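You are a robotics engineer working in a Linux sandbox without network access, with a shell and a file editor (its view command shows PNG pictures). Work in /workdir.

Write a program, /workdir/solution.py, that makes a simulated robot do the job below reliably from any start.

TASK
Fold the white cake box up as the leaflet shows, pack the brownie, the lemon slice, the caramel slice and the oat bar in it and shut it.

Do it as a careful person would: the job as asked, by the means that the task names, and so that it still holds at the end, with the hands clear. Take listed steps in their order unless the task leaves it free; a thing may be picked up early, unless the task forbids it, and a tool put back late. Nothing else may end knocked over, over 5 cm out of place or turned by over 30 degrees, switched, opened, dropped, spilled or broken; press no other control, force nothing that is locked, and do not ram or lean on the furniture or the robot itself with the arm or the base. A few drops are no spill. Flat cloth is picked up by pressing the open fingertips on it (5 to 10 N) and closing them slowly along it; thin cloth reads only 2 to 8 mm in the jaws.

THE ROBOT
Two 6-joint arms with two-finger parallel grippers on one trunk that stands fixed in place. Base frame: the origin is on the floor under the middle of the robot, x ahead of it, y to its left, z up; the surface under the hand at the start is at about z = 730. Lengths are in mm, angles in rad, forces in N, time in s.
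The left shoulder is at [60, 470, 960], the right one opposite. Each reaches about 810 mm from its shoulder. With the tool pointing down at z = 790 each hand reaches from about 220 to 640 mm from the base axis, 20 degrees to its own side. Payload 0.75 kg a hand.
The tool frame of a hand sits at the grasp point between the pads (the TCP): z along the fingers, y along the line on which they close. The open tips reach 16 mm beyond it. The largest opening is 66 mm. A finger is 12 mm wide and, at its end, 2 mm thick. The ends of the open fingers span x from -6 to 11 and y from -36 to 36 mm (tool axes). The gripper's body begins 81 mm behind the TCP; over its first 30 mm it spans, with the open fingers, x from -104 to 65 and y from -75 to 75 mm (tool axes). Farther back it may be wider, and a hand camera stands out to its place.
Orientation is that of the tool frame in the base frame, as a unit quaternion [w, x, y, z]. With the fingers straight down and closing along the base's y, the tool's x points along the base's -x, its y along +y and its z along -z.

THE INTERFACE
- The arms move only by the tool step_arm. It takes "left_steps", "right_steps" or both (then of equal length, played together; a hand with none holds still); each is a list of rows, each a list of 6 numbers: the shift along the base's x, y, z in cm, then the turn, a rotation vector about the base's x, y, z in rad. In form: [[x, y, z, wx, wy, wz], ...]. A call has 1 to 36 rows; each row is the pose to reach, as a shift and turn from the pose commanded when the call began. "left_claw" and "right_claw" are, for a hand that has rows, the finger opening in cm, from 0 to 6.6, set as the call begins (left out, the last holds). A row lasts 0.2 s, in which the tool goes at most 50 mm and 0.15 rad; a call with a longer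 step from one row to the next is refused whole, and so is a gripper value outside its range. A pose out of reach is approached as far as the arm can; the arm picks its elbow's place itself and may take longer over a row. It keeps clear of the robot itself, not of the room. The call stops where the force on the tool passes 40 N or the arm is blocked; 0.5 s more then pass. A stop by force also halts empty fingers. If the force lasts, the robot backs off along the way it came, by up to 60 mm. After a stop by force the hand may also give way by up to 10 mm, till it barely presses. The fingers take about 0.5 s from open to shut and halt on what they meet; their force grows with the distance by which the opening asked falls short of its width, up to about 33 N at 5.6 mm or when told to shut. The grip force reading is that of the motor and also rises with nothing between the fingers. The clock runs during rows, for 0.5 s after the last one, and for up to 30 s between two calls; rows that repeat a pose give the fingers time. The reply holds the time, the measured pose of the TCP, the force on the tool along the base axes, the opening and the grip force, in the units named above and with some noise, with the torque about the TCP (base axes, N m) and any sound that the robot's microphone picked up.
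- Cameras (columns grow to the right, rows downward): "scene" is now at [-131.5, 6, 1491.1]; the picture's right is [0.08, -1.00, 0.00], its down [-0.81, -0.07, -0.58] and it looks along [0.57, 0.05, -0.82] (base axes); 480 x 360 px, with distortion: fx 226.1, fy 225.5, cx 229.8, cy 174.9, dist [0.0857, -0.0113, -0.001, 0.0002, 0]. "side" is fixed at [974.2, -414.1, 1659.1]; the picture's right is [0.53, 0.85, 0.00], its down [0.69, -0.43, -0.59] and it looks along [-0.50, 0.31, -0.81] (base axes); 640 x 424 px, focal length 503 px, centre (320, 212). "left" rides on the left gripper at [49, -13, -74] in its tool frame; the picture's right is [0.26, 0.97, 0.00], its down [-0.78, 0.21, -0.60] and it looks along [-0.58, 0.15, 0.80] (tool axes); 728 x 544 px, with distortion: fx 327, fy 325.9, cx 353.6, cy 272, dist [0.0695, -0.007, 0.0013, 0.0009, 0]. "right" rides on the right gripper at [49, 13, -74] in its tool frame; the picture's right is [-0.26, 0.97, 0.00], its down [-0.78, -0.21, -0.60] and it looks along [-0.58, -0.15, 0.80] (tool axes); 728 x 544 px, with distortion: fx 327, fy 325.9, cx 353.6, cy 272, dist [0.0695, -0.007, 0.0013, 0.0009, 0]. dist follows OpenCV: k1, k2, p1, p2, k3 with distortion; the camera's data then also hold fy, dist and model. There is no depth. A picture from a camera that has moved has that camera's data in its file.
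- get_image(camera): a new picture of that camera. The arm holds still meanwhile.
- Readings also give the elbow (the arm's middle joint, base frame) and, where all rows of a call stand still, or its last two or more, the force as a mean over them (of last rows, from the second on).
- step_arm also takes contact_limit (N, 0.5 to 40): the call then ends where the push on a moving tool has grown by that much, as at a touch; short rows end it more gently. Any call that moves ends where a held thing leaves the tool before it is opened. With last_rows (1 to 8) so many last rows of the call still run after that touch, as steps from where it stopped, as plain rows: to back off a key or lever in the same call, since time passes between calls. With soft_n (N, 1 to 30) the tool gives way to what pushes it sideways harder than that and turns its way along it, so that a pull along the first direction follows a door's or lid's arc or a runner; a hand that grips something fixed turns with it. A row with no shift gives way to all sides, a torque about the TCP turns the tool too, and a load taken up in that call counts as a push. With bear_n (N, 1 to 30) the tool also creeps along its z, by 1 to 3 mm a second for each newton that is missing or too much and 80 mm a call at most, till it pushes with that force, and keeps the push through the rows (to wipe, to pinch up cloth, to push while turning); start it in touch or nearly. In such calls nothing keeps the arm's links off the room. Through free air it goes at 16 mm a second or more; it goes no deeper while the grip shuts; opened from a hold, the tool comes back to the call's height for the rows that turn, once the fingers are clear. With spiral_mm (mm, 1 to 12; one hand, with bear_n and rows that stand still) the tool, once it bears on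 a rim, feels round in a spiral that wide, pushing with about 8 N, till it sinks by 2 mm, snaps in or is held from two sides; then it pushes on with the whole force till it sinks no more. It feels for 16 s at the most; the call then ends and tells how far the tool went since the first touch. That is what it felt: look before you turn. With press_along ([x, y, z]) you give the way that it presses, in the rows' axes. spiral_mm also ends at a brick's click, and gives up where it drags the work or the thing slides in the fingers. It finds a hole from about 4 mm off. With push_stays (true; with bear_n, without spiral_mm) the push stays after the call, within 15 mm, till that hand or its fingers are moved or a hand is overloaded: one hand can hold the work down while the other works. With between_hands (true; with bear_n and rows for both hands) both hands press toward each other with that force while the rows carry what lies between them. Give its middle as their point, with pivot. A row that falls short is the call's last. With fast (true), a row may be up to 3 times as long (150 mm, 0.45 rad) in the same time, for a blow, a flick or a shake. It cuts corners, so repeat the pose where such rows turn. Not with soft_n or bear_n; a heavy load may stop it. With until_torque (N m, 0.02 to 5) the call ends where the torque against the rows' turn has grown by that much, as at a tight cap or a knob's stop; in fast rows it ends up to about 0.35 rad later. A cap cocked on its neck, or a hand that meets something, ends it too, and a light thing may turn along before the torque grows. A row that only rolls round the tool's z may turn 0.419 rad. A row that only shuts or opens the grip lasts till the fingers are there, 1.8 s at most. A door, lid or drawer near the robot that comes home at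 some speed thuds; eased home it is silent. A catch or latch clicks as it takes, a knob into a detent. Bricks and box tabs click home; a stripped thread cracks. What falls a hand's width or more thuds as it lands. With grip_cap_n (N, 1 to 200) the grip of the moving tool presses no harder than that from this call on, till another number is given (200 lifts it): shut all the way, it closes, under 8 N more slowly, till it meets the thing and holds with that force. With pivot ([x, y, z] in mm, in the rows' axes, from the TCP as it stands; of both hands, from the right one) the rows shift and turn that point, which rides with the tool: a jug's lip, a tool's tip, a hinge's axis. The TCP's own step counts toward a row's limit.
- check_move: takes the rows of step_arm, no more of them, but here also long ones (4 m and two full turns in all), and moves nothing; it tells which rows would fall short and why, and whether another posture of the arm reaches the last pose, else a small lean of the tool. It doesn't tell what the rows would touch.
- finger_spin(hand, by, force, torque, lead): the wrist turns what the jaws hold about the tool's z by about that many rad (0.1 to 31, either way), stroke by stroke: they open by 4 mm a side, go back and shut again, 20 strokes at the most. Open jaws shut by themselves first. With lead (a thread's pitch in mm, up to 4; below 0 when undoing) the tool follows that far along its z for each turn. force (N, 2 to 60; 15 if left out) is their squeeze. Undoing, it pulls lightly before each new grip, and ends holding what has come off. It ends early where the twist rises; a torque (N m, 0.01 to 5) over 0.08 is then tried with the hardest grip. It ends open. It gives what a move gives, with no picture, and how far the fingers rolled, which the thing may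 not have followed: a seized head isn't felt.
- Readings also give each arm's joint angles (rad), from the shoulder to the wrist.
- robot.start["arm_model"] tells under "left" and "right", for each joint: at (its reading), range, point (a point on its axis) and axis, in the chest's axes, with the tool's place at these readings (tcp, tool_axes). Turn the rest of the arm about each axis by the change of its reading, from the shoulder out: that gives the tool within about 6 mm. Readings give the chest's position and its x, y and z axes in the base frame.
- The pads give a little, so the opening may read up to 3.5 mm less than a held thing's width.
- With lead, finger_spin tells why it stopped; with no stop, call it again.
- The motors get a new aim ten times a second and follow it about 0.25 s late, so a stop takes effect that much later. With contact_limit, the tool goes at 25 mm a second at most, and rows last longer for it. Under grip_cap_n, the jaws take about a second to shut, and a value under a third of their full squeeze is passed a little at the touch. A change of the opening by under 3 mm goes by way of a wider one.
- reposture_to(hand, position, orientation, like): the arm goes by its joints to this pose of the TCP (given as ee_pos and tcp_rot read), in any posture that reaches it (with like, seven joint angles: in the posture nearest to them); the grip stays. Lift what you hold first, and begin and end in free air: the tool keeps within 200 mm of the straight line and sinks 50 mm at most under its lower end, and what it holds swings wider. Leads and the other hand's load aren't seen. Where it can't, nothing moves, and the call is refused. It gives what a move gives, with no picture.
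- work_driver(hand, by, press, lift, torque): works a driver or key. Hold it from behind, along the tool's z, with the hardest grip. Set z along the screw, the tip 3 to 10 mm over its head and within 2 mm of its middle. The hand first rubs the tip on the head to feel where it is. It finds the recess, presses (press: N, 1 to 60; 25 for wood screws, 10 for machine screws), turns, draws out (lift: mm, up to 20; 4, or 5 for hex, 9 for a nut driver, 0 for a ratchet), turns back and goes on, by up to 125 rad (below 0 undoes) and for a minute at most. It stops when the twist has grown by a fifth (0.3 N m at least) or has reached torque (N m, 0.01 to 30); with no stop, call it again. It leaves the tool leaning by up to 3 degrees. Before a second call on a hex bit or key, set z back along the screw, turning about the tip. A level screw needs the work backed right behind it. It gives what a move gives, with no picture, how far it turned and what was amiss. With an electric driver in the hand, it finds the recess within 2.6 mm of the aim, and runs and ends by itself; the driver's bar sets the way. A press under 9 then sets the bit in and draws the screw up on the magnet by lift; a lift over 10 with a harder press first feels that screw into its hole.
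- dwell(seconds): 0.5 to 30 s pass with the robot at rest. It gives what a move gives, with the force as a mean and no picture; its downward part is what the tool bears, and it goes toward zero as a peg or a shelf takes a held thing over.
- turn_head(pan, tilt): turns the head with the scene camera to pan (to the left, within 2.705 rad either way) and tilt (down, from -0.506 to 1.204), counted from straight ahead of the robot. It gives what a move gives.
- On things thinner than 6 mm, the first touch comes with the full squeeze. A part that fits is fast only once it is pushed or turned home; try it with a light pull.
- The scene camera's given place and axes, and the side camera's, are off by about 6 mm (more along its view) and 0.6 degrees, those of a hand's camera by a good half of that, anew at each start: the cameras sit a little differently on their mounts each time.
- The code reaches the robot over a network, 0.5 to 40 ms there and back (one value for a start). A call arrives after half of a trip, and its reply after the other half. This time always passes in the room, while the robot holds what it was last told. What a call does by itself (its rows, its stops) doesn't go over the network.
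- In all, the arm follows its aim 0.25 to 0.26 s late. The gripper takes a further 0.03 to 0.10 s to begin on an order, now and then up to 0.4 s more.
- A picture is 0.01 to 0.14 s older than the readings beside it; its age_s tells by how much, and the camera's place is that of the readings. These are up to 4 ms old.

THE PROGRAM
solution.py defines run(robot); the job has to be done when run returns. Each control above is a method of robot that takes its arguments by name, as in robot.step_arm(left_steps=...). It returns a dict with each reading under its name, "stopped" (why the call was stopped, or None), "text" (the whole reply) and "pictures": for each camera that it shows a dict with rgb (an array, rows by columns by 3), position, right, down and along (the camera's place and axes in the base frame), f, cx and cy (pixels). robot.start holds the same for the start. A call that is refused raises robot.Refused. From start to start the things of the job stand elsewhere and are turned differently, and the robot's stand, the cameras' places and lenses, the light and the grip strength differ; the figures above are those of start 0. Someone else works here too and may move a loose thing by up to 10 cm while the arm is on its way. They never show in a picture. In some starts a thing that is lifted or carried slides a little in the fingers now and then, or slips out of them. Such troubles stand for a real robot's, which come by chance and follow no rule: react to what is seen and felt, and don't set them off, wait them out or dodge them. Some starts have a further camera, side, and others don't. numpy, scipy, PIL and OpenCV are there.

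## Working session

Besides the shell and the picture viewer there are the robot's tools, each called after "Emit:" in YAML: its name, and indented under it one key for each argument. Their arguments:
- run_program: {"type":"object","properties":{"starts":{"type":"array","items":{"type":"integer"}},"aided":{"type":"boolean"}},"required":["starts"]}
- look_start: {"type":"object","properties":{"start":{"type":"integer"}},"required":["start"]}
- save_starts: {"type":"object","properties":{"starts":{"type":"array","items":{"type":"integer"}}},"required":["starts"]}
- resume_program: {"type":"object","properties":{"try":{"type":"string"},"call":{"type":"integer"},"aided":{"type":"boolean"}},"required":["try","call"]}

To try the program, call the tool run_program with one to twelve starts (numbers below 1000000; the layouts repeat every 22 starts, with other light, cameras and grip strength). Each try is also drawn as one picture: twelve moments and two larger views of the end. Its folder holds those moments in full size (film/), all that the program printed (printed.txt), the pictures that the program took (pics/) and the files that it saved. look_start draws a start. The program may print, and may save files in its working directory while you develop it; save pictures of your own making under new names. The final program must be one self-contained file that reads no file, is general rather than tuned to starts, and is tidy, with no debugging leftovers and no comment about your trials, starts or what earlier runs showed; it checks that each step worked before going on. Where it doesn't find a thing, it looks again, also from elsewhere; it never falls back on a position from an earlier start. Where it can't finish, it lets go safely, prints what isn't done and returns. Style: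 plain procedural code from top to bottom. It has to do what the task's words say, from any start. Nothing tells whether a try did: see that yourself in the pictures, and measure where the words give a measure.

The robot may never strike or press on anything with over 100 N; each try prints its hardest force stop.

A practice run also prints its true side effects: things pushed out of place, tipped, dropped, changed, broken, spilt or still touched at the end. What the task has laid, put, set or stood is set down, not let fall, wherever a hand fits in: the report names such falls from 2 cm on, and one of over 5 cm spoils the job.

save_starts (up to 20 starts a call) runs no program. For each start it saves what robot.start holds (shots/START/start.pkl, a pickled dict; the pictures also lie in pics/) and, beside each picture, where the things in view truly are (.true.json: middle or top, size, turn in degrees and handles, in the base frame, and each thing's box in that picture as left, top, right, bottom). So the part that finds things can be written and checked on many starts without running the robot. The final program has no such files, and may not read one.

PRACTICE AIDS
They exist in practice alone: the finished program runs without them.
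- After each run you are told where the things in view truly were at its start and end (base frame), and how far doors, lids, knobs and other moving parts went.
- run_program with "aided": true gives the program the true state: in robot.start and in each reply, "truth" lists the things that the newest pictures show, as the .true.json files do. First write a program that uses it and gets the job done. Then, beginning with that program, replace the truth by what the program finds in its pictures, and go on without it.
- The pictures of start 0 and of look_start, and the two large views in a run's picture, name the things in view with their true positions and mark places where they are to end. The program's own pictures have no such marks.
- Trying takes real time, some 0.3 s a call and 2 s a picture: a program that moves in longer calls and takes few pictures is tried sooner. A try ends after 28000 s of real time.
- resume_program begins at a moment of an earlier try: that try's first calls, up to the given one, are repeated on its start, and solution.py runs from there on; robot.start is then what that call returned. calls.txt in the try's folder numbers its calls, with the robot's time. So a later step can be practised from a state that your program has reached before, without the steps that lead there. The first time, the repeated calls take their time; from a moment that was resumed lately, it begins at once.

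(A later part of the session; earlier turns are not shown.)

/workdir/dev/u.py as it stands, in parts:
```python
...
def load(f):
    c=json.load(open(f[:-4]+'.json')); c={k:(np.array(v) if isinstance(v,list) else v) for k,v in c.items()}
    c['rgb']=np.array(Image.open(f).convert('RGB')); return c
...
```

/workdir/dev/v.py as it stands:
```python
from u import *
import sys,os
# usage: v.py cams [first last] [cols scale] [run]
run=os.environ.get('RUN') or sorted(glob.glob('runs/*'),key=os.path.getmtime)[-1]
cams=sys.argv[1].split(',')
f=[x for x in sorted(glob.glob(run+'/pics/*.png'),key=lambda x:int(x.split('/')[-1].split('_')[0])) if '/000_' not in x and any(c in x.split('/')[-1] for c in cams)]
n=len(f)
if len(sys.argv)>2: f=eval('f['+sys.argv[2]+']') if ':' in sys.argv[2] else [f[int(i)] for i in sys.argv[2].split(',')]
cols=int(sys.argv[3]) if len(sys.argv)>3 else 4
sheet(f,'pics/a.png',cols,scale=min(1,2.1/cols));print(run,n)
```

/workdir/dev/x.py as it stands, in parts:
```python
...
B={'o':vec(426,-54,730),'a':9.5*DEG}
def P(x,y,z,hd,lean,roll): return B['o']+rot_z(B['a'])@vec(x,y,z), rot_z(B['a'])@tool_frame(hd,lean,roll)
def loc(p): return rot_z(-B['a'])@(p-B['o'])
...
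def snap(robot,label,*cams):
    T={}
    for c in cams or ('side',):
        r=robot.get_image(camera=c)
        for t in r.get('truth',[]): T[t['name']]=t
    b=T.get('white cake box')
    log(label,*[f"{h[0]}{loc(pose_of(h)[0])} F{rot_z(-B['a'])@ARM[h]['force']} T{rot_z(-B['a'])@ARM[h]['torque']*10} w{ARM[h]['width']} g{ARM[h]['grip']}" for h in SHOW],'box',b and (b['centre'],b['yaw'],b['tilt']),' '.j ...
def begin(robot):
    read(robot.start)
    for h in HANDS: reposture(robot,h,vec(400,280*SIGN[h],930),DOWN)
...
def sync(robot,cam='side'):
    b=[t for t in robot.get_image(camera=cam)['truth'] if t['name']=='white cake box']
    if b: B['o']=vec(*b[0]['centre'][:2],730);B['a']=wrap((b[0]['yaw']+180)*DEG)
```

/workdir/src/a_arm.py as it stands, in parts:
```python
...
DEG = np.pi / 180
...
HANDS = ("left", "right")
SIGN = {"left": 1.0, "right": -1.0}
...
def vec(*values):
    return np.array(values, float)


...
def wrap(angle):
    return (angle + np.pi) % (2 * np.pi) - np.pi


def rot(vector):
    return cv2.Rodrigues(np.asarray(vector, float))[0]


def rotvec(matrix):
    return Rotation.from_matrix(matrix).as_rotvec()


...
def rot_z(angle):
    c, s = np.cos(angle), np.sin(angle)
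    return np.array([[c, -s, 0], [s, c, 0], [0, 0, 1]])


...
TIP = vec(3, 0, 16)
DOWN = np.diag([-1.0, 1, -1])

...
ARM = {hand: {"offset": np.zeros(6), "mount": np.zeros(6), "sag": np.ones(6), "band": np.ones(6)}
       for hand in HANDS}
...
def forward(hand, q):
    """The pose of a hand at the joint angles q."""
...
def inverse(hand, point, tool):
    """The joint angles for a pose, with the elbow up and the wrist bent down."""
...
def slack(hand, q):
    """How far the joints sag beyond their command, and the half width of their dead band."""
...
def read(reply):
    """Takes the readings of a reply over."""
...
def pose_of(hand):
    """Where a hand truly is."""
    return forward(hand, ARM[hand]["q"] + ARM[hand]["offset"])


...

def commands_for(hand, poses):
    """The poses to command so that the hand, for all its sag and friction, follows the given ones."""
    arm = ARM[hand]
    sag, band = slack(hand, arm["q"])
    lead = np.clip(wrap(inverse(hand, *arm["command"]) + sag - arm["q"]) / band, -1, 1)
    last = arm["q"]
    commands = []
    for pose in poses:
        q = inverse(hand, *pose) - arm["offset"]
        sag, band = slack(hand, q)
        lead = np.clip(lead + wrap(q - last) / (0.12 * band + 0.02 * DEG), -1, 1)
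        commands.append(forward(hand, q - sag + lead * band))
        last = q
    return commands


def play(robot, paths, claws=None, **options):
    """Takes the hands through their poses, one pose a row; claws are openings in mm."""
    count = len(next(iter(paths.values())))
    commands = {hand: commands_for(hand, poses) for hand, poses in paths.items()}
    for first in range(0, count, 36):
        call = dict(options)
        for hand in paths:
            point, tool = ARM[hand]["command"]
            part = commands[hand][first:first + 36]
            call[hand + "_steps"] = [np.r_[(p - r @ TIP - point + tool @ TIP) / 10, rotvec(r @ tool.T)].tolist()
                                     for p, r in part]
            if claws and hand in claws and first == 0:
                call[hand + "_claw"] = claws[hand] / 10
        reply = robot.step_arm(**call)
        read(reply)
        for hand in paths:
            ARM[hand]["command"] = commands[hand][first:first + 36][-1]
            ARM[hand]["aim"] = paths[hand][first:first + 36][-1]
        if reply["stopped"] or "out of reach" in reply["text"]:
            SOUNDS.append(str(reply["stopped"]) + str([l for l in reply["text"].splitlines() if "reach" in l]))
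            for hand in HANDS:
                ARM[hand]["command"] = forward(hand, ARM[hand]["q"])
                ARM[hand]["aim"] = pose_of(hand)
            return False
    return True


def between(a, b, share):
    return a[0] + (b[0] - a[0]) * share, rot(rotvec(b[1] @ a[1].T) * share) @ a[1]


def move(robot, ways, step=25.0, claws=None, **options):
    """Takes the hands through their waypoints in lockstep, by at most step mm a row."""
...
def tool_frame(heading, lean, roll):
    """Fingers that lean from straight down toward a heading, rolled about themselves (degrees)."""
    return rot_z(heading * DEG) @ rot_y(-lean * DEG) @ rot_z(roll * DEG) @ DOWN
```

```bash
cd /workdir && cat > dev/e5.py <<'E'
def exp(robot):
    begin(robot)
    T=lambda y,z,l=0:P(-56,y,z,-90,l,0)
    move(robot,{'left':[T(206,80),T(206,10)],'right':[P(-120,-150,100,0,20,90)]},claws={'left':55,'right':0})
    move(robot,{'left':[T(206,1)]},3)
    snap(robot,'down','side','left')
    move(robot,{'left':[T(192,1)]},3)
    snap(robot,'push','side','left')
    move(robot,{'left':[T(190,1)]*3},3,claws={'left':0})
    snap(robot,'grip','side','left')
    move(robot,{'left':[T(190,15)]},3)
    snap(robot,'lift','side','left')
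    B['o']=B['o']+[50,0,0]
    move(robot,{'left':[T(190,50)]},8)
    snap(robot,'lift','side','left')
E
cat src/a_arm.py dev/x.py dev/e5.py > solution.py
```

```text
(no output)
```

Emit:
run_program:
  starts: [13]
  aided: true

```text
start 13: the program ran to its end; ended at 16 s after 18 calls; force stops 0; side effects: none; picture: runs/021_start13/film.png
truly, at the start (base frame, mm): white cake box middle [426.0, -54.0, 731.0], turned -171.0 degrees; brownie middle [276.0, 260.0, 746.0], turned -93.0 degrees; white cake box inside top [426.0, -56.0, 733.0], turned -171.0 degrees; lemon slice middle [348.0, 259.0, 744.0], turned -98.0 degrees; caramel slice middle [420.0, 253.0, 745.0], turned -100.0 degrees; oat bar middle [491.0, 239.0, 745.0], turned -94.0 degrees; chimney biscuit middle [468.0, 478.0, 766.0], turned -90.0 degrees; white cake box right front ear middle [282.0, 36.0, 731.0], turned to -0.0 degrees (shut 90.0, open 0.0); white cake box right side middle [300.0, -75.0, 731.0], turned to 0.0 degrees (shut 90.0, open 0.0); forked tree biscuit middle [516.0, 478.0, 776.0], turned -90.0 degrees; forked tree biscuit middle [564.0, 478.0, 776.0], turned -90.0 degrees; white cake box front wall middle [407.0, 57.0, 731.0], turned to -0.0 degrees (shut 90.0, open 0.0); white cake box wall top middle [402.0, 85.0, 731.0], turned to -0.0 degrees (shut 90.0, open 0.0); snowman biscuit middle [516.0, 563.0, 775.0], turned -90.0 degrees; white cake box right back ear middle [319.0, -185.0, 731.0], turned to 0.0 degrees (shut 90.0, open 0.0); fence biscuit middle [468.0, 563.0, 760.0], turned -90.0 degrees
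truly, at the end (base frame, mm): white cake box middle [433.0, -73.0, 732.0], turned -169.0 degrees; brownie middle [276.0, 260.0, 746.0], turned -93.0 degrees; white cake box inside top [433.0, -75.0, 733.0], turned -169.0 degrees; lemon slice middle [348.0, 259.0, 744.0], turned -98.0 degrees; caramel slice middle [420.0, 253.0, 745.0], turned -100.0 degrees; oat bar middle [491.0, 239.0, 745.0], turned -94.0 degrees; white cake box inner wall middle [401.0, 93.0, 732.0], turned to -0.0 degrees (shut 90.0, open 0.0); white cake box wall top middle [407.0, 66.0, 732.0], turned to -0.0 degrees (shut 90.0, open 0.0); white cake box front wall middle [412.0, 37.0, 732.0], turned to -0.0 degrees (shut 90.0, open 0.0); white cake box right back ear middle [328.0, -206.0, 732.0], turned to 0.0 degrees (shut 90.0, open 0.0); small steel tray middle [383.0, 252.0, 735.0], turned -96.0 degrees; white cake box right lid wing middle [359.0, -313.0, 731.0], turned to 0.0 degrees (shut 90.0, open 0.0); white cake box right front ear middle [287.0, 14.0, 732.0], turned to 0.0 degrees (shut 90.0, open 0.0); white cake box right side middle [308.0, -97.0, 732.0], turned to 0.0 degrees (shut 90.0, open 0.0); white cake box left front ear middle [537.0, 61.0, 732.0], turned to 0.0 degrees (shut 90.0, open 0.0); white cake box back wall middle [453.0, -184.0, 732.0], turned to -0.0 degrees (shut 90.0, open 0.0)
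truly, parts that move: white cake box right front ear turns from 90 (shut) to 0 (open) degrees: -0 at the start, -0 to -0 on the way, 0 at the end; white cake box right side turns from 90 (shut) to 0 (open) degrees: 0 at the start, 0 to 0 on the way, 0 at the end; white cake box front wall turns from 90 (shut) to 0 (open) degrees: -0 at the start, -0 to -0 on the way, -0 at the end; white cake box wall top turns from 90 (shut) to 0 (open) degrees: -0 at the start, -0 to -0 on the way, -0 at the end; white cake box right back ear turns from 90 (shut) to 0 (open) degrees: 0 at the start, 0 to 0 on the way, 0 at the end; white cake box inner wall turns from 90 (shut) to 0 (open) degrees: -0 at the start, -0 to -0 on the way, -0 at the end; white cake box right lid wing turns from 90 (shut) to 0 (open) degrees: 0 at the start, 0 to 0 on the way, 0 at the end; white cake box lid turns from 90 (shut) to 0 (open) degrees: 0 at the start, 0 to 0 on the way, 0 at the end
```

```bash
cd /workdir && cat $(ls -dt runs/*|head -1)/log.txt | sed 's/ r\[.*box/ box/'; python3 dev/v.py left : 3
```

```text
down l[-56.6 206.8   1.5] F[-3.1  6.1  2.6] T[0.6 0.5 0.1] w54.9 g0.1 box ([426.0, -54.0, 731.0], -171.0, 0) 
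push l[-56.7 193.6   0.1] F[-2.5  6.5  2.8] T[-0.7  0.  -1.2] w54.9 g0.0 box ([427.0, -60.0, 731.0], -170.0, 0) 
grip l[-56.4 190.8   0.1] F[-3.9  6.5  2.4] T[-0.5 -0.7  0.3] w0.0 g19.2 box ([433.0, -73.0, 732.0], -169.0, 0) 
lift l[-56.  189.6  15.2] F[-0.1 -1.3 -3.4] T[-0.7 -0.6  0.3] w0.0 g19.4 box ([433.0, -73.0, 732.0], -169.0, 0) 
lift l[-55.6 190.5  49.3] F[-5.1  7.2  1.9] T[-0.2 -0.7  0.8] w0.0 g19.9 box ([433.0, -73.0, 732.0], -169.0, 0) 
runs/021_start13 5
```

View /workdir/pics/a.png

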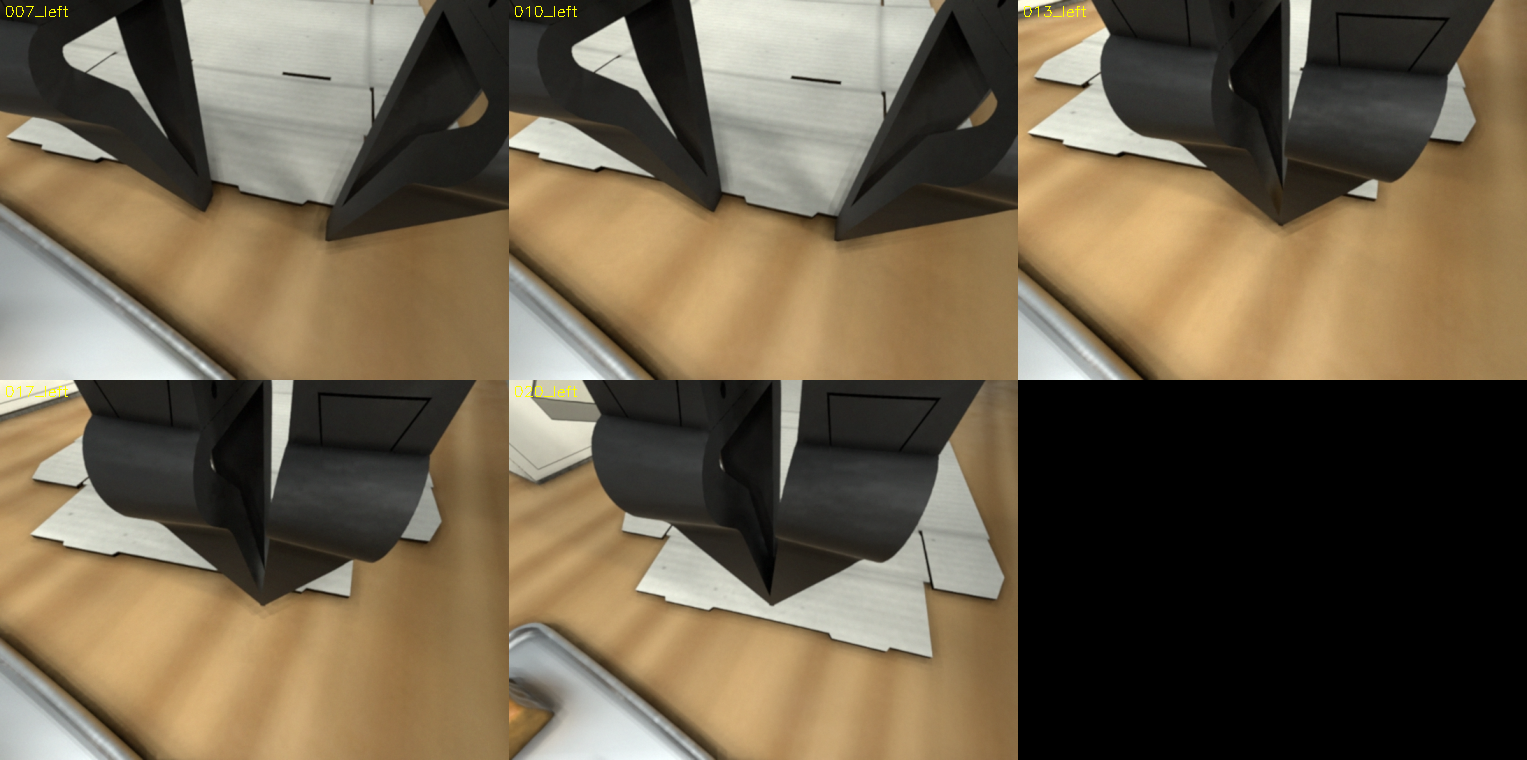

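```bash
cd /workdir && cat > dev/e5.py <<'E'
def exp(robot):
    begin(robot)
    s,h,g,L,push=1,'left','right',59.5,14
    SHOW[:]=[h]
    def Q(r,a,z=0,x=-123,l=10):
        p,R=P(x,s*(83.2+r*np.cos(a*DEG)),z+r*np.sin(a*DEG),-90*s,l,90*s)
        d=R[:,1]*np.sign(-s*R[1,1]); return p+d*33,R
    H=lambda z:P(-115,-s*60,z,80*s,35,0)
    move(robot,{h:[Q(L+6,0,80),Q(L+6,0,10)],g:[H(90),H(15)]},claws={h:66,g:0})
    move(robot,{g:[H(-12)]},4)
    sync(robot)
    move(robot,{h:[Q(L+6,0,6),Q(L+5,0,0)]},3)
    snap(robot,'down',h)
    move(robot,{h:[Q(L-push,0,.5)]},4)
    snap(robot,'push',h)
    for a in (10,15,20,25,30,35,40,50,60,75,90):
        move(robot,{h:[Q(L-push,a,2)]},3)
        snap(robot,f'a{a}',h)
    p,R=pose_of(h)
    move(robot,{h:[(p,R),(p+[0,s*45,0],R)]},8)
    snap(robot,'rel','side',h)
    robot.dwell(seconds=10)
    snap(robot,'later','side',h)
E
cat src/a_arm.py dev/x.py dev/e5.py > solution.py
```

```text
(no output)
```

Emit:
run_program:
  starts: [13]
  aided: true

```text
start 13: the program ran to its end; ended at 38 s after 37 calls; force stops 0; side effects: bake box right side is still touched; picture: runs/022_start13/film.png
truly, at the start (base frame, mm): white cake box middle [426.0, -54.0, 731.0], turned -171.0 degrees; brownie middle [276.0, 260.0, 746.0], turned -93.0 degrees; white cake box inside top [426.0, -56.0, 733.0], turned -171.0 degrees; lemon slice middle [348.0, 259.0, 744.0], turned -98.0 degrees; caramel slice middle [420.0, 253.0, 745.0], turned -100.0 degrees; oat bar middle [491.0, 239.0, 745.0], turned -94.0 degrees; chimney biscuit middle [468.0, 478.0, 766.0], turned -90.0 degrees; white cake box right front ear middle [282.0, 36.0, 731.0], turned to -0.0 degrees (shut 90.0, open 0.0); white cake box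 right side middle [300.0, -75.0, 731.0], turned to 0.0 degrees (shut 90.0, open 0.0); forked tree biscuit middle [516.0, 478.0, 776.0], turned -90.0 degrees; forked tree biscuit middle [564.0, 478.0, 776.0], turned -90.0 degrees; white cake box front wall middle [407.0, 57.0, 731.0], turned to -0.0 degrees (shut 90.0, open 0.0); white cake box wall top middle [402.0, 85.0, 731.0], turned to -0.0 degrees (shut 90.0, open 0.0); snowman biscuit middle [516.0, 563.0, 775.0], turned -90.0 degrees; white cake box right back ear middle [319.0, -185.0, 731.0], turned to 0.0 degrees (shut 90.0, open 0.0); fence biscuit middle [468.0, 563.0, 760.0], turned -90.0 degrees
truly, at the end (base frame, mm): white cake box middle [437.0, -48.0, 731.0], turned -172.0 degrees; brownie middle [276.0, 260.0, 746.0], turned -93.0 degrees; white cake box inside top [438.0, -50.0, 733.0], turned -172.0 degrees; lemon slice middle [348.0, 259.0, 744.0], turned -98.0 degrees; caramel slice middle [420.0, 253.0, 745.0], turned -100.0 degrees; oat bar middle [491.0, 239.0, 745.0], turned -94.0 degrees; white cake box right back ear middle [328.0, -177.0, 732.0], turned to 1.2 degrees (shut 90.0, open 0.0); white cake box right front ear middle [297.0, 35.0, 753.0], turned to 47.8 degrees (shut 90.0, open 0.0); white cake box right side middle [312.0, -67.0, 731.0], turned to 0.0 degrees (shut 90.0, open 0.0); white cake box back wall middle [454.0, -159.0, 732.0], turned to 0.1 degrees (shut 90.0, open 0.0); white cake box front wall middle [421.0, 63.0, 732.0], turned to 0.5 degrees (shut 90.0, open 0.0); white cake box wall top middle [417.0, 92.0, 732.0], turned to 0.0 degrees (shut 90.0, open 0.0); white cake box right lid wing middle [354.0, -285.0, 732.0], turned to 0.0 degrees (shut 90.0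, open 0.0); white cake box inner wall middle [412.0, 120.0, 732.0], turned to -0.0 degrees (shut 90.0, open 0.0); white cake box lid middle [470.0, -265.0, 732.0], turned to -0.1 degrees (shut 90.0, open 0.0); white cake box left back ear middle [579.0, -140.0, 732.0], turned to 0.0 degrees (shut 90.0, open 0.0)
truly, parts that move: white cake box right front ear turns from 90 (shut) to 0 (open) degrees: -0 at the start, -0 to 96.3 on the way, 47.8 at the end; white cake box right side turns from 90 (shut) to 0 (open) degrees: 0 at the start, 0 to 0 on the way, 0 at the end; white cake box front wall turns from 90 (shut) to 0 (open) degrees: -0 at the start, -0 to 0.5 on the way, 0.5 at the end; white cake box wall top turns from 90 (shut) to 0 (open) degrees: -0 at the start, -0 to -0 on the way, 0 at the end; white cake box right back ear turns from 90 (shut) to 0 (open) degrees: 0 at the start, 0 to 1.2 on the way, 1.2 at the end; white cake box inner wall turns from 90 (shut) to 0 (open) degrees: -0 at the start, -0 to -0 on the way, -0 at the end; white cake box right lid wing turns from 90 (shut) to 0 (open) degrees: 0 at the start, 0 to 0 on the way, 0 at the end; white cake box lid turns from 90 (shut) to 0 (open) degrees: 0 at the start, -0.2 to 0 on the way, -0.1 at the end
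```

```bash
cd /workdir && cat $(ls -dt runs/*|head -1)/log.txt
```

```text
down l[-124.6  115.3    5.2] F[-3.4  5.6  3.5] T[0.7 0.4 0.4] w65.9 g0.1 box ([433.0, -47.0, 731.0], -171.0, 0) Ebn=1
push l[-121.8  110.2    3.8] F[-6.8 24.5 13.1] T[ 4.7 -0.6  0.8] w66.0 g0.2 box ([433.0, -47.0, 731.0], -171.0, 0) Ebn=1
a10 l[-121.9  110.     4.9] F[-1.8 10.5 -6. ] T[ 0.1 -0.6  0. ] w65.9 g0.7 box ([433.0, -47.0, 731.0], -171.0, 0) Efn=1 Ebn=1
a15 l[-121.9  109.8    9.2] F[-1.2 10.5 -4.7] T[ 0.5 -0.4 -0.6] w65.9 g0.2 box ([433.0, -47.0, 731.0], -171.0, 0) Efn=5 Ebn=1
a20 l[-121.9  109.8   12.6] F[-1.3 12.1 -3.4] T[ 0.3 -0.6 -0.6] w65.9 g0.1 box ([434.0, -47.0, 731.0], -171.0, 0) Efn=9 Ebn=1
a25 l[-121.7  108.8   16.7] F[-2.4 13.5 -3.1] T[ 1.  -0.6 -0.4] w65.9 g0.0 box ([434.0, -47.0, 731.0], -171.0, 0) Efn=13 Ebn=1
a30 l[-121.3  107.8   20. ] F[-2.5 15.4 -2.7] T[ 1.  -0.2 -0.2] w65.9 g0.6 box ([434.0, -47.0, 731.0], -171.0, 0) Efn=16 Ebn=1
a35 l[-120.5  106.3   24.5] F[-3.2 17.2 -0.6] T[ 2.1  0.3 -0.4] w66.0 g0.2 box ([434.0, -47.0, 731.0], -171.0, 0) Efn=21 Ebn=1
a40 l[-119.8  103.8   29.1] F[-4.1 19.5  2.3] T[ 3.2 -0.4 -0.3] w66.0 g0.0 box ([435.0, -48.0, 731.0], -171.0, 0) Efn=26 Ebn=1
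a50 l[-117.6   98.2   37.8] F[-5.6 25.7  9. ] T[ 4.7  1.4 -0.6] w66.0 g0.1 box ([436.0, -49.0, 731.0], -172.0, 0) Efn=35 Ebn=1
a60 l[-117.2   91.2   46.1] F[-7.3 28.2 19.1] T[ 8.2  1.3 -0.3] w66.0 g0.1 box ([437.0, -49.0, 732.0], -172.0, 0) Efn=46 Ebn=1
a75 l[-118.3   57.5   65.8] F[-1.2  8.4 13.5] T[ 3.7  1.1 -0.7] w65.8 g0.0 box ([437.0, -49.0, 732.0], -172.0, 0) Efn=83 Ebn=1
a90 l[-118.7   44.1   65.9] F[-1.6  6.9 10.3] T[ 2.3  0.9 -0.7] w65.7 g0.1 box ([437.0, -49.0, 731.0], -172.0, 0) Efn=96 Ebn=1
rel l[-111.2   88.8   66.1] F[ 2.6 -8.8 -2.8] T[1.2 0.5 0.4] w65.8 g0.0 box ([437.0, -49.0, 731.0], -172.0, 0) Efn=48 Ebn=1
later l[-111.2   88.8   66.1] F[ 2.6 -8.8 -2.8] T[1.2 0.5 0.4] w65.8 g0.0 box ([437.0, -48.0, 731.0], -172.0, 0) Efn=48 Ebn=1
```

```bash
cd /workdir && cat > dev/e6.py <<'E'
def jac(h,q):
    p=forward(h,q)[0];return np.array([(forward(h,q+d)[0]-p)/1e-2 for d in np.eye(6)*1e-5]).T
def exp(robot):
    begin(robot);out=[];rng=np.random.default_rng(1)
    KP=vec(60,265,227,30,40,10)
    for k,(a,b) in enumerate((((0,120,-70,20,0),(0,-200,30,0,0)),((80,120,-90,40,90),(100,-100,80,35,90)),((-100,100,-60,0,90),(-100,-150,100,20,0)))):
        def at(z): return {'left':[P(a[0],a[1],z,*a[2:])],'right':[P(b[0],b[1],z,*b[2:])]}
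        move(robot,at(60),claws={'left':0,'right':0});move(robot,at(12));move(robot,at(2),4)
        for i in range(20):
            f=vec(*rng.uniform(-6,6,2),-rng.uniform(12,24))*min(1,(i+1)/3);w={}
            for h in HANDS:
                q=ARM[h]['q']+ARM[h]['offset'];ff=f*[SIGN[h],SIGN[h],1]
                w[h]=[forward(h,q+jac(h,q).T@ff/KP)]*2;ARM[h]['band']=np.ones(6)*1e-3
            ok=play(robot,w)
            r=robot.dwell(seconds=.5);read(r)
            if ok: out.append((k,f,{h:(ARM[h]['command'],ARM[h]['q'],r[h+'_joint angles'],r[h+'_wrist_force'],r[h+'_torque']) for h in HANDS}))
        for h in HANDS: ARM[h]['band']=np.ones(6)
        move(robot,at(60));sync(robot)
    pickle.dump(out,open('k.pkl','wb'))
E
cat src/a_arm.py dev/x.py dev/e6.py > solution.py
cat > dev/k3.py <<'E'
exec(open('src/a_arm.py').read())
import pickle,glob
from scipy.optimize import least_squares
np.set_printoptions(precision=2,suppress=True,linewidth=220)
K=pickle.load(open(sorted(glob.glob('runs/*/k.pkl'))[-1],'rb'))
def jac(h,q,back=0):
    P=lambda q:(lambda p,R:p-R[:,2]*back)(*forward(h,q));p=P(q);return np.array([(P(q+d)-p)/1e-2 for d in np.eye(6)*1e-5]).T
S=[]
for k,f,d in K:
  for h in HANDS:
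    c,q,qq,F,T=d[h];qc=inverse(h,*c);s,b=slack(h,q)
    S.append((wrap(qc+s-q),jac(h,q),np.linalg.inv(jac(h,q,216)[:,:3].T),np.array(F),f*[SIGN[h],SIGN[h],1],q))
print(len(S))
for s in S[5::9]: print(s[0]/DEG,-s[1].T@s[3],-s[3],s[4])
E=np.array([s[0] for s in S]);Tq=np.array([-s[1].T@s[3] for s in S])
for i in range(5): print(i,np.polyfit(E[:,i],Tq[:,i],1),np.sum(Tq[:,i]**2)/np.sum(E[:,i]*Tq[:,i]),np.corrcoef(E[:,i],Tq[:,i])[0,1])
E
```

```text
(no output)
```

Emit:
run_program:
  starts: [13]
  aided: true

```text
start 13: the program ran to its end; ended at 25 s after 25 calls; force stops 0; side effects: bake box front is still touched; bake box lid is still touched; picture: runs/023_start13/film.png
truly, at the start (base frame, mm): white cake box middle [426.0, -54.0, 731.0], turned -171.0 degrees; brownie middle [276.0, 260.0, 746.0], turned -93.0 degrees; white cake box inside top [426.0, -56.0, 733.0], turned -171.0 degrees; lemon slice middle [348.0, 259.0, 744.0], turned -98.0 degrees; caramel slice middle [420.0, 253.0, 745.0], turned -100.0 degrees; oat bar middle [491.0, 239.0, 745.0], turned -94.0 degrees; chimney biscuit middle [468.0, 478.0, 766.0], turned -90.0 degrees; white cake box right front ear middle [282.0, 36.0, 731.0], turned to -0.0 degrees (shut 90.0, open 0.0); white cake box right side middle [300.0, -75.0, 731.0], turned to 0.0 degrees (shut 90.0, open 0.0); forked tree biscuit middle [516.0, 478.0, 776.0], turned -90.0 degrees; forked tree biscuit middle [564.0, 478.0, 776.0], turned -90.0 degrees; white cake box front wall middle [407.0, 57.0, 731.0], turned to -0.0 degrees (shut 90.0, open 0.0); white cake box wall top middle [402.0, 85.0, 731.0], turned to -0.0 degrees (shut 90.0, open 0.0); snowman biscuit middle [516.0, 563.0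, 775.0], turned -90.0 degrees; white cake box right back ear middle [319.0, -185.0, 731.0], turned to 0.0 degrees (shut 90.0, open 0.0); fence biscuit middle [468.0, 563.0, 760.0], turned -90.0 degrees
truly, at the end (base frame, mm): white cake box middle [423.0, -52.0, 731.0], turned -171.0 degrees; brownie middle [276.0, 260.0, 746.0], turned -93.0 degrees; white cake box inside top [424.0, -54.0, 733.0], turned -171.0 degrees; lemon slice middle [348.0, 259.0, 744.0], turned -98.0 degrees; caramel slice middle [420.0, 253.0, 745.0], turned -100.0 degrees; oat bar middle [491.0, 239.0, 745.0], turned -94.0 degrees; white cake box wall top middle [401.0, 87.0, 731.0], turned to 0.5 degrees (shut 90.0, open 0.0); white cake box front wall middle [406.0, 58.0, 731.0], turned to -0.1 degrees (shut 90.0, open 0.0); white cake box lid middle [458.0, -269.0, 731.0], turned to 0.0 degrees (shut 90.0, open 0.0); white cake box inner wall middle [397.0, 115.0, 732.0], turned to -0.0 degrees (shut 90.0, open 0.0); white cake box back wall middle [441.0, -163.0, 731.0], turned to -0.0 degrees (shut 90.0, open 0.0); white cake box left lid wing middle [574.0, -254.0, 732.0], turned to 0.1 degrees (shut 90.0, open 0.0); white cake box right lid wing middle [343.0, -291.0, 732.0], turned to 0.1 degrees (shut 90.0, open 0.0); white cake box right front ear middle [280.0, 39.0, 732.0], turned to 0.0 degrees (shut 90.0, open 0.0); white cake box lid flap middle [474.0, -370.0, 731.0], turned to 0.0 degrees (shut 90.0, open 0.0); white cake box left front ear middle [531.0, 79.0, 732.0], turned to 0.0 degrees (shut 90.0, open 0.0)
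truly, parts that move: white cake box right front ear turns from 90 (shut) to 0 (open) degrees: -0 at the start, -0 to -0 on the way, 0 at the end; white cake box right side turns from 90 (shut) to 0 (open) degrees: 0 at the start, 0 to 0 on the way, 0 at the end; white cake box front wall turns from 90 (shut) to 0 (open) degrees: -0 at the start, -0.1 to -0 on the way, -0.1 at the end; white cake box wall top turns from 90 (shut) to 0 (open) degrees: -0 at the start, -0 to 0.5 on the way, 0.5 at the end; white cake box right back ear turns from 90 (shut) to 0 (open) degrees: 0 at the start, 0 to 0 on the way, 0 at the end; white cake box inner wall turns from 90 (shut) to 0 (open) degrees: -0 at the start, -0 to -0 on the way, -0 at the end; white cake box right lid wing turns from 90 (shut) to 0 (open) degrees: 0 at the start, 0 to 0.1 on the way, 0.1 at the end; white cake box lid turns from 90 (shut) to 0 (open) degrees: 0 at the start, 0 to 0 on the way, 0 at the end
```

```bash
cd /workdir && python3 dev/k3.py
```

```text
Traceback (most recent call last):
  File "/workdir/dev/k3.py", line 9, in <module>
    for k,f,d in K:
        ^^^^^
ValueError: not enough values to unpack (expected 3, got 2)
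```

```bash
cd /workdir && cat runs/023*/log.txt; tail -12 runs/023*/calls.txt | cut -c1-250
```

```text
FAIL row 1 steps farther than a row can; nothing moved
end l[ -6.8 128.5   3.6] F[-5.5 -7.  17. ] T[ 0.5  2.  -0.1] w0.0 g19.4 r[  -5.  -198.9    3. ] F[ 7.   2.8 14.8] T[ 1.1 -2.8 -0.5] w0.0 g19.5 box ([423.0, -52.0, 731.0], -171.0, 0) 
13 15.3 s dwell
14 16.2 s step_arm
15 17.2 s dwell
16 18.4 s step_arm
17 19.4 s dwell
18 20.3 s step_arm
19 21.3 s dwell
20 22.2 s step_arm
21 23.2 s dwell
22 24.1 s step_arm
23 25.1 s dwell
24 25.1 s get_image
```

```bash
cd /workdir && sed -i 's/ok=play(robot,w)/ok=move(robot,w)/' dev/e6.py && cat src/a_arm.py dev/x.py dev/e6.py > solution.py
```

```text
(no output)
```

Emit:
run_program:
  starts: [13]
  aided: true

```text
start 13: the program ran to its end; ended at 149 s after 137 calls; force stops 0; side effects: none; picture: runs/024_start13/film.png
truly, at the start (base frame, mm): white cake box middle [426.0, -54.0, 731.0], turned -171.0 degrees; brownie middle [276.0, 260.0, 746.0], turned -93.0 degrees; white cake box inside top [426.0, -56.0, 733.0], turned -171.0 degrees; lemon slice middle [348.0, 259.0, 744.0], turned -98.0 degrees; caramel slice middle [420.0, 253.0, 745.0], turned -100.0 degrees; oat bar middle [491.0, 239.0, 745.0], turned -94.0 degrees; chimney biscuit middle [468.0, 478.0, 766.0], turned -90.0 degrees; white cake box right front ear middle [282.0, 36.0, 731.0], turned to -0.0 degrees (shut 90.0, open 0.0); white cake box right side middle [300.0, -75.0, 731.0], turned to 0.0 degrees (shut 90.0, open 0.0); forked tree biscuit middle [516.0, 478.0, 776.0], turned -90.0 degrees; forked tree biscuit middle [564.0, 478.0, 776.0], turned -90.0 degrees; white cake box front wall middle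 [407.0, 57.0, 731.0], turned to -0.0 degrees (shut 90.0, open 0.0); white cake box wall top middle [402.0, 85.0, 731.0], turned to -0.0 degrees (shut 90.0, open 0.0); snowman biscuit middle [516.0, 563.0, 775.0], turned -90.0 degrees; white cake box right back ear middle [319.0, -185.0, 731.0], turned to 0.0 degrees (shut 90.0, open 0.0); fence biscuit middle [468.0, 563.0, 760.0], turned -90.0 degrees
truly, at the end (base frame, mm): white cake box middle [413.0, -46.0, 732.0], turned -171.0 degrees; brownie middle [276.0, 260.0, 746.0], turned -93.0 degrees; white cake box inside top [413.0, -48.0, 733.0], turned -171.0 degrees; lemon slice middle [348.0, 259.0, 744.0], turned -98.0 degrees; caramel slice middle [420.0, 253.0, 745.0], turned -100.0 degrees; oat bar middle [491.0, 239.0, 745.0], turned -94.0 degrees; white cake box right front ear middle [269.0, 44.0, 732.0], turned to 0.0 degrees (shut 90.0, open 0.0); white cake box right back ear middle [306.0, -177.0, 732.0], turned to 0.3 degrees (shut 90.0, open 0.0); white cake box right lid wing middle [335.0, -285.0, 732.0], turned to 0.3 degrees (shut 90.0, open 0.0); white cake box front wall middle [395.0, 65.0, 732.0], turned to -0.0 degrees (shut 90.0, open 0.0); white cake box back wall middle [432.0, -157.0, 731.0], turned to 0.0 degrees (shut 90.0, open 0.0); white cake box right side middle [288.0, -67.0, 732.0], turned to 0.3 degrees (shut 90.0, open 0.0); white cake box wall top middle [390.0, 93.0, 732.0], turned to -0.3 degrees (shut 90.0, open 0.0); white cake box lid middle [449.0, -262.0, 731.0], turned to 0.0 degrees (shut 90.0, open 0.0); white cake box inner wall middle [385.0, 121.0, 732.0], turned to 0.4 degrees (shut 90.0, open 0.0); white cake box lid flap middle [466.0, -363.0, 732.0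], turned to 0.1 degrees (shut 90.0, open 0.0)
truly, parts that move: white cake box right front ear turns from 90 (shut) to 0 (open) degrees: -0 at the start, -0 to -0 on the way, 0 at the end; white cake box right side turns from 90 (shut) to 0 (open) degrees: 0 at the start, 0 to 0.3 on the way, 0.3 at the end; white cake box front wall turns from 90 (shut) to 0 (open) degrees: -0 at the start, -0.1 to -0 on the way, -0 at the end; white cake box wall top turns from 90 (shut) to 0 (open) degrees: -0 at the start, -0.5 to 0.6 on the way, -0.3 at the end; white cake box right back ear turns from 90 (shut) to 0 (open) degrees: 0 at the start, 0 to 0.3 on the way, 0.3 at the end; white cake box inner wall turns from 90 (shut) to 0 (open) degrees: -0 at the start, -0 to 0.7 on the way, 0.4 at the end; white cake box right lid wing turns from 90 (shut) to 0 (open) degrees: 0 at the start, 0 to 0.3 on the way, 0.3 at the end; white cake box lid turns from 90 (shut) to 0 (open) degrees: 0 at the start, 0 to 0.1 on the way, 0 at the end
```

```bash
cd /workdir && python3 dev/k3.py
```

```text
120
[ 1.21  1.97  1.35  0.66  0.59 -0.08] [1.68 6.73 4.56 0.61 0.9  0.01] [ -5.6   1.1 -12.6] [ -3.93   1.09 -18.6 ]
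[-0.96  2.82  1.87 -0.25  2.45  0.15] [-1.7  10.07  8.1  -0.05  2.88 -0.01] [ -8.5   5.  -15.2] [ -2.64  -0.18 -23.77]
[0.18 2.44 1.64 0.03 1.02 0.01] [-0.2  10.54  7.99 -0.08  2.02  0.  ] [ -8.   -5.  -18.5] [ -3.32  -1.36 -23.01]
[-0.38  2.59  2.08  0.27  1.88 -0.05] [-0.65  9.64  7.63  0.15  2.51 -0.01] [ -6.6   5.9 -15. ] [ -4.22   3.84 -20.2 ]
[ 0.26  0.75  0.89 -0.21 -0.11 -0.1 ] [-0.51  0.1  -1.18  0.12 -0.99 -0.  ] [ 4.7  2.3 -1.8] [ 0.9   1.97 -6.58]
[-1.07  3.11  2.45  2.69  0.57 -1.28] [-0.45  9.    5.82  1.2   0.5   0.03] [ -3.4   1.8 -14.6] [ -5.71   2.08 -23.03]
[-0.73  1.92  0.42 -1.24  0.22  0.15] [-1.01  3.86  2.29 -0.72  0.19  0.01] [-0.1 -2.3 -6.5] [  4.03   1.5  -15.8 ]
[ 2.2   2.4   1.43  2.78 -1.74 -1.23] [ 4.29  5.91  1.87  1.07 -1.97  0.04] [  7.5   3.7 -12.7] [  4.41   1.59 -21.72]
[ 2.51  2.04  1.08 -0.47  0.45  0.13] [ 2.72  3.82  2.    0.33  0.45 -0.01] [-2.6  4.2 -6.9] [ -2.37   4.46 -16.51]
[ 0.48  2.01  1.1  -2.19 -2.    0.24] [-0.09 -0.98 -1.72  0.05 -0.95 -0.01] [ 1.7 -4.1  0.2] [ -2.23  -2.24 -18.92]
[-0.47  1.06  2.91  2.68 -3.95 -0.22] [-0.02 -1.43 -1.02 -0.09 -0.04 -0.  ] [0.6 0.4 3.5] [  0.14   3.45 -13.59]
[ 0.53  1.54  1.04 -1.77 -1.51 -0.32] [ 0.5  -0.58  0.59  0.15  0.79  0.01] [-0.8  3.2  2.4] [ -3.75  -1.29 -14.78]
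[-0.21  0.89  4.18  2.36 -3.59  2.08] [ 0.66 -0.64 -2.67 -0.13 -1.79 -0.02] [5.9 6.4 0.6] [  3.59  -5.86 -21.1 ]
0 [73.14  0.08] 85.52077942764244 0.9240896473153459
1 [275.08  -5.07] 211.51217283048814 0.6549878423132239
2 [-62.14   3.67] 376.56265715923234 -0.3216878185088962
3 [ 9.03 -0.06] 36.73914845807531 0.49486065369914223
4 [31.01  0.57] 61.23792993123009 0.7460074897408785
```

```bash
cd /workdir && cat >> dev/k3.py <<'E'
print()
for i,(k,f,d) in enumerate(K):
    if i%3==0:
      h='right';c,q,qq,F,T=d[h];print(i,k,'c',c[0].round(),'p',forward(h,q)[0].round(),'e',(S[2*i+1][0]/DEG).round(1),F)
E
python3 dev/k3.py | tail -20
```

```text
0 0 c [ 466. -254.  738.] p [ 460. -249.  733.] e [-0.7  0.5  0.4 -0.4  0.1  0. ] [-2.2, 1.2, 1.7]
3 0 c [ 470. -269.  728.] p [ 458. -249.  733.] e [-2.4  1.7  0.6 -1.5 -1.1  0.1] [-9.2, 3.6, 16.5]
6 0 c [ 458. -245.  726.] p [ 459. -248.  732.] e [ 0.4  2.   0.4  0.2 -1.   0.1] [-2.2, -1.5, 21.0]
9 0 c [ 450. -241.  723.] p [ 455. -248.  732.] e [ 1.   2.2  0.7  0.4 -1.2  0.3] [-2.3, -5.9, 23.4]
12 0 c [ 465. -257.  730.] p [ 458. -247.  733.] e [-1.4  1.5  0.5 -0.5 -0.9 -0.1] [-4.6, 1.7, 19.2]
15 0 c [ 449. -251.  722.] p [ 458. -246.  733.] e [-0.   2.1  1.2 -0.   0.1 -0. ] [2.3, 1.4, 18.6]
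18 0 c [ 454. -236.  726.] p [ 458. -246.  733.] e [ 1.2  2.   0.5  0.5 -1.5  0.2] [-5.1, -7.9, 23.2]
21 1 c [ 539. -139.  772.] p [ 543. -136.  775.] e [-0.   1.4  0.9 -0.9  0.8  0.3] [-0.5, 0.1, 2.4]
24 1 c [ 492. -137.  722.] p [ 507. -139.  732.] e [ 1.   1.9  1.4 -1.   0.5  0.1] [4.7, 2.2, 4.8]
27 1 c [ 521. -169.  723.] p [ 511. -144.  732.] e [-2.4  1.9  0.8 -2.  -0.1  0.2] [-5.0, 5.2, 7.0]
30 1 c [ 489. -131.  721.] p [ 511. -143.  732.] e [ 2.2  2.   1.3 -0.4  0.5 -0. ] [4.4, -1.5, 6.7]
33 1 c [ 507. -156.  716.] p [ 519. -146.  732.] e [-0.1  2.2  1.6 -1.9  0.9  0.2] [2.8, 4.0, 7.7]
36 1 c [ 481. -129.  720.] p [ 503. -140.  732.] e [ 2.2  2.   1.5 -0.3  0.2 -0.1] [3.7, -2.0, 7.6]
39 1 c [ 503. -159.  719.] p [ 503. -140.  732.] e [-1.3  2.2  1.2 -2.1  0.3  0.2] [3.1, 5.4, 8.9]
42 2 c [ 368. -218.  780.] p [ 373. -221.  791.] e [-0.8  1.8  2.3  5.3 -3.4 -4.2] [-0.5, -0.7, -4.6]
45 2 c [ 353. -246.  789.] p [ 360. -248.  805.] e [-0.5  2.   2.6  3.3 -4.  -1. ] [-3.1, -2.5, -1.9]
48 2 c [ 365. -251.  821.] p [ 371. -251.  836.] e [-0.9  1.4  2.9  2.7 -4.  -0.1] [-2.9, -0.9, -1.2]
51 2 c [ 343. -218.  848.] p [ 352. -218.  868.] e [-0.5  1.6  3.5  2.7 -4.   0.4] [-5.5, -4.7, 0.2]
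54 2 c [ 355. -203.  880.] p [ 365. -203.  899.] e [-0.3  1.4  3.6  2.3 -3.4  1.3] [-5.1, -6.1, -1.8]
57 2 c [ 401. -218.  908.] p [ 411. -216.  927.] e [-0.4  0.6  4.5  2.5 -3.4  2.4] [-4.6, -3.2, -0.8]
```

```bash
cd /workdir && python3 - <<'E'
s=open('src/a_arm.py').read()
a=s.index('def commands_for');b=s.index('def play')
s=s[:a]+'''def jacobian(hand, q):
    """How far the fingertips go, in m, for each rad of each joint."""
    point = forward(hand, q)[0]
    return np.array([(forward(hand, q + step)[0] - point) * 100 for step in np.eye(6) * 1e-5]).T


def commands_for(hand, poses):
    """The poses to command so that the hand, for all its sag and friction, follows the given ones.

    A third item in a pose is the force with which the fingertips are to push there.
    """
    arm = ARM[hand]
    sag, band = slack(hand, arm["q"])
    lead = np.clip(wrap(inverse(hand, *arm["command"]) + sag - arm["q"]) / band, -1, 1)
    last = arm["q"]
    commands = []
    for pose in poses:
        q = inverse(hand, *pose[:2]) - arm["offset"]
        sag, band = slack(hand, q)
        lead = np.clip(lead + wrap(q - last) / (0.12 * band + 0.02 * DEG), -1, 1)
        strain = jacobian(hand, q).T @ pose[2] / STIFFNESS if len(pose) > 2 else 0
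        commands.append(forward(hand, q - sag + lead * band + strain))
        last = q
    return commands


'''+s[b:]
s=s.replace("DOWN = np.diag","STIFFNESS = vec(80, 230, 230, 30, 60, 15)\nDOWN = np.diag")
s=s.replace("    return a[0] + (b[0] - a[0]) * share, rot(rotvec(b[1] @ a[1].T) * share) @ a[1]",
"""    pushes = [pose[2] if len(pose) > 2 else np.zeros(3) for pose in (a, b)]
    return (a[0] + (b[0] - a[0]) * share, rot(rotvec(b[1] @ a[1].T) * share) @ a[1],
            pushes[0] + (pushes[1] - pushes[0]) * share)""")
open('src/a_arm.py','w').write(s)
s=open('dev/x.py').read()
s=s.replace("def P(x,y,z,hd,lean,roll): return B['o']+rot_z(B['a'])@vec(x,y,z), rot_z(B['a'])@tool_frame(hd,lean,roll)","def P(x,y,z,hd,lean,roll,f=(0,0,0)): return B['o']+rot_z(B['a'])@vec(x,y,z), rot_z(B['a'])@tool_frame(hd,lean,roll),rot_z(B['a'])@vec(*f)")
open('dev/x.py','w').write(s)
E
cat > dev/e5.py <<'E'
def exp(robot):
    begin(robot);h='right';SHOW[:]=[h];s=-1
    def Q(r,a,N=0,T=0,y=-30,l=8,w=33):
        c,n=np.cos(a*DEG),np.sin(a*DEG)
        p,R,f=P(s*(101.6+r*c+1.2*n),y,1.4+r*n-1.2*c,0,l,90,(-s*(N*c+T*n),0,-N*n+T*c))
        d=R[:,1]*np.sign(-s*R[0,1]); return p+d*w,R,f
    H=lambda z,f=(0,0,0):P(10,60,z,-70,40,0,f)
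    move(robot,{h:[Q(60,60),Q(58,10)],'left':[H(90),H(12)]},claws={h:66,'left':0})
    move(robot,{'left':[H(2),H(3,(0,0,-15))]},4)
    sync(robot,h)
    move(robot,{h:[Q(56,6),Q(56,0),Q(51,0)]},3)
    snap(robot,'down',h)
    p=ARM['left']['aim']
    move(robot,{h:[Q(51,0,4),Q(51,0,8)],'left':[(p[0],p[1],vec(-2,0,-15))]},4)
    snap(robot,'push',h)
    for a in (10,20,30,45,60,90):
        move(robot,{h:[Q(51,(a+ARM.get('a',0))/2,8,2),Q(51,a,8,3)]},4);ARM['a']=a
        snap(robot,f'a{a}',h)
    move(robot,{h:[Q(51,a,2,0) for a in (80,70,60,50,40,30)]+[Q(60,30)]},4)
    snap(robot,'rel',h,'side')
    move(robot,{h:[Q(60,30,w=0,l=20),Q(60,15,w=0,l=20),Q(42,20,w=0,l=20)]},8,claws={h:0})
    for top in (90,90,120,150,170):
        A=list(range(30,top+1,10))
        move(robot,{h:[Q(42,a,w=0,l=25) for a in A]},8)
        snap(robot,f'top{top}',h,'side')
        move(robot,{h:[Q(42,a,w=0,l=25) for a in A[::-1]]},8)
        snap(robot,f'rel',h,'side')
    robot.dwell(seconds=30)
    snap(robot,'later',h,'side')
E
cat src/a_arm.py dev/x.py dev/e5.py > solution.py
```

```text
(no output)
```

Emit:
run_program:
  starts: [13]
  aided: true

```text
start 13: the program ran to its end; ended at 80 s after 58 calls; force stops 0; side effects: bake box is still touched; picture: runs/025_start13/film.png
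truly, at the start (base frame, mm): white cake box middle [426.0, -54.0, 731.0], turned -171.0 degrees; brownie middle [276.0, 260.0, 746.0], turned -93.0 degrees; white cake box inside top [426.0, -56.0, 733.0], turned -171.0 degrees; lemon slice middle [348.0, 259.0, 744.0], turned -98.0 degrees; caramel slice middle [420.0, 253.0, 745.0], turned -100.0 degrees; oat bar middle [491.0, 239.0, 745.0], turned -94.0 degrees; chimney biscuit middle [468.0, 478.0, 766.0], turned -90.0 degrees; white cake box right front ear middle [282.0, 36.0, 731.0], turned to -0.0 degrees (shut 90.0, open 0.0); white cake box right side middle [300.0, -75.0, 731.0], turned to 0.0 degrees (shut 90.0, open 0.0); forked tree biscuit middle [516.0, 478.0, 776.0], turned -90.0 degrees; forked tree biscuit middle [564.0, 478.0, 776.0], turned -90.0 degrees; white cake box front wall middle [407.0, 57.0, 731.0], turned to -0.0 degrees (shut 90.0, open 0.0); white cake box wall top middle [402.0, 85.0, 731.0], turned to -0.0 degrees (shut 90.0, open 0.0); snowman biscuit middle [516.0, 563.0, 775.0], turned -90.0 degrees; white cake box right back ear middle [319.0, -185.0, 731.0], turned to 0.0 degrees (shut 90.0, open 0.0); fence biscuit middle [468.0, 563.0, 760.0], turned -90.0 degrees
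truly, at the end (base frame, mm): white cake box middle [431.0, -54.0, 731.0], turned -169.0 degrees; brownie middle [276.0, 260.0, 746.0], turned -93.0 degrees; white cake box inside top [431.0, -56.0, 733.0], turned -169.0 degrees; lemon slice middle [348.0, 259.0, 744.0], turned -98.0 degrees; caramel slice middle [420.0, 253.0, 745.0], turned -100.0 degrees; oat bar middle [491.0, 239.0, 745.0], turned -94.0 degrees; white cake box front wall middle [409.0, 56.0, 732.0], turned to 0.0 degrees (shut 90.0, open 0.0); white cake box right side middle [306.0, -79.0, 732.0], turned to 0.1 degrees (shut 90.0, open 0.0); white cake box wall top middle [403.0, 84.0, 732.0], turned to -0.0 degrees (shut 90.0, open 0.0); white cake box right back ear middle [328.0, -189.0, 732.0], turned to 0.0 degrees (shut 90.0, open 0.0); white cake box inner wall middle [398.0, 112.0, 732.0], turned to -0.0 degrees (shut 90.0, open 0.0); white cake box left front ear middle [534.0, 81.0, 732.0], turned to 0.0 degrees (shut 90.0, open 0.0); white cake box left side middle [556.0, -30.0, 732.0], turned to 0.0 degrees (shut 90.0, open 0.0); white cake box right front ear middle [284.0, 31.0, 732.0], turned to 0.0 degrees (shut 90.0, open 0.0); white cake box back wall middle [453.0, -164.0, 731.0], turned to 0.0 degrees (shut 90.0, open 0.0); white cake box right lid wing middle [360.0, -295.0, 732.0], turned to 0.0 degrees (shut 90.0, open 0.0)
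truly, parts that move: white cake box right front ear turns from 90 (shut) to 0 (open) degrees: -0 at the start, -0 to -0 on the way, 0 at the end; white cake box right side turns from 90 (shut) to 0 (open) degrees: 0 at the start, 0 to 7.6 on the way, 0.1 at the end; white cake box front wall turns from 90 (shut) to 0 (open) degrees: -0 at the start, -0 to -0 on the way, 0 at the end; white cake box wall top turns from 90 (shut) to 0 (open) degrees: -0 at the start, -0 to -0 on the way, -0 at the end; white cake box right back ear turns from 90 (shut) to 0 (open) degrees: 0 at the start, 0 to 0 on the way, 0 at the end; white cake box inner wall turns from 90 (shut) to 0 (open) degrees: -0 at the start, -0 to -0 on the way, -0 at the end; white cake box right lid wing turns from 90 (shut) to 0 (open) degrees: 0 at the start, 0 to 0 on the way, 0 at the end; white cake box lid turns from 90 (shut) to 0 (open) degrees: 0 at the start, 0 to 0 on the way, 0 at the end
```

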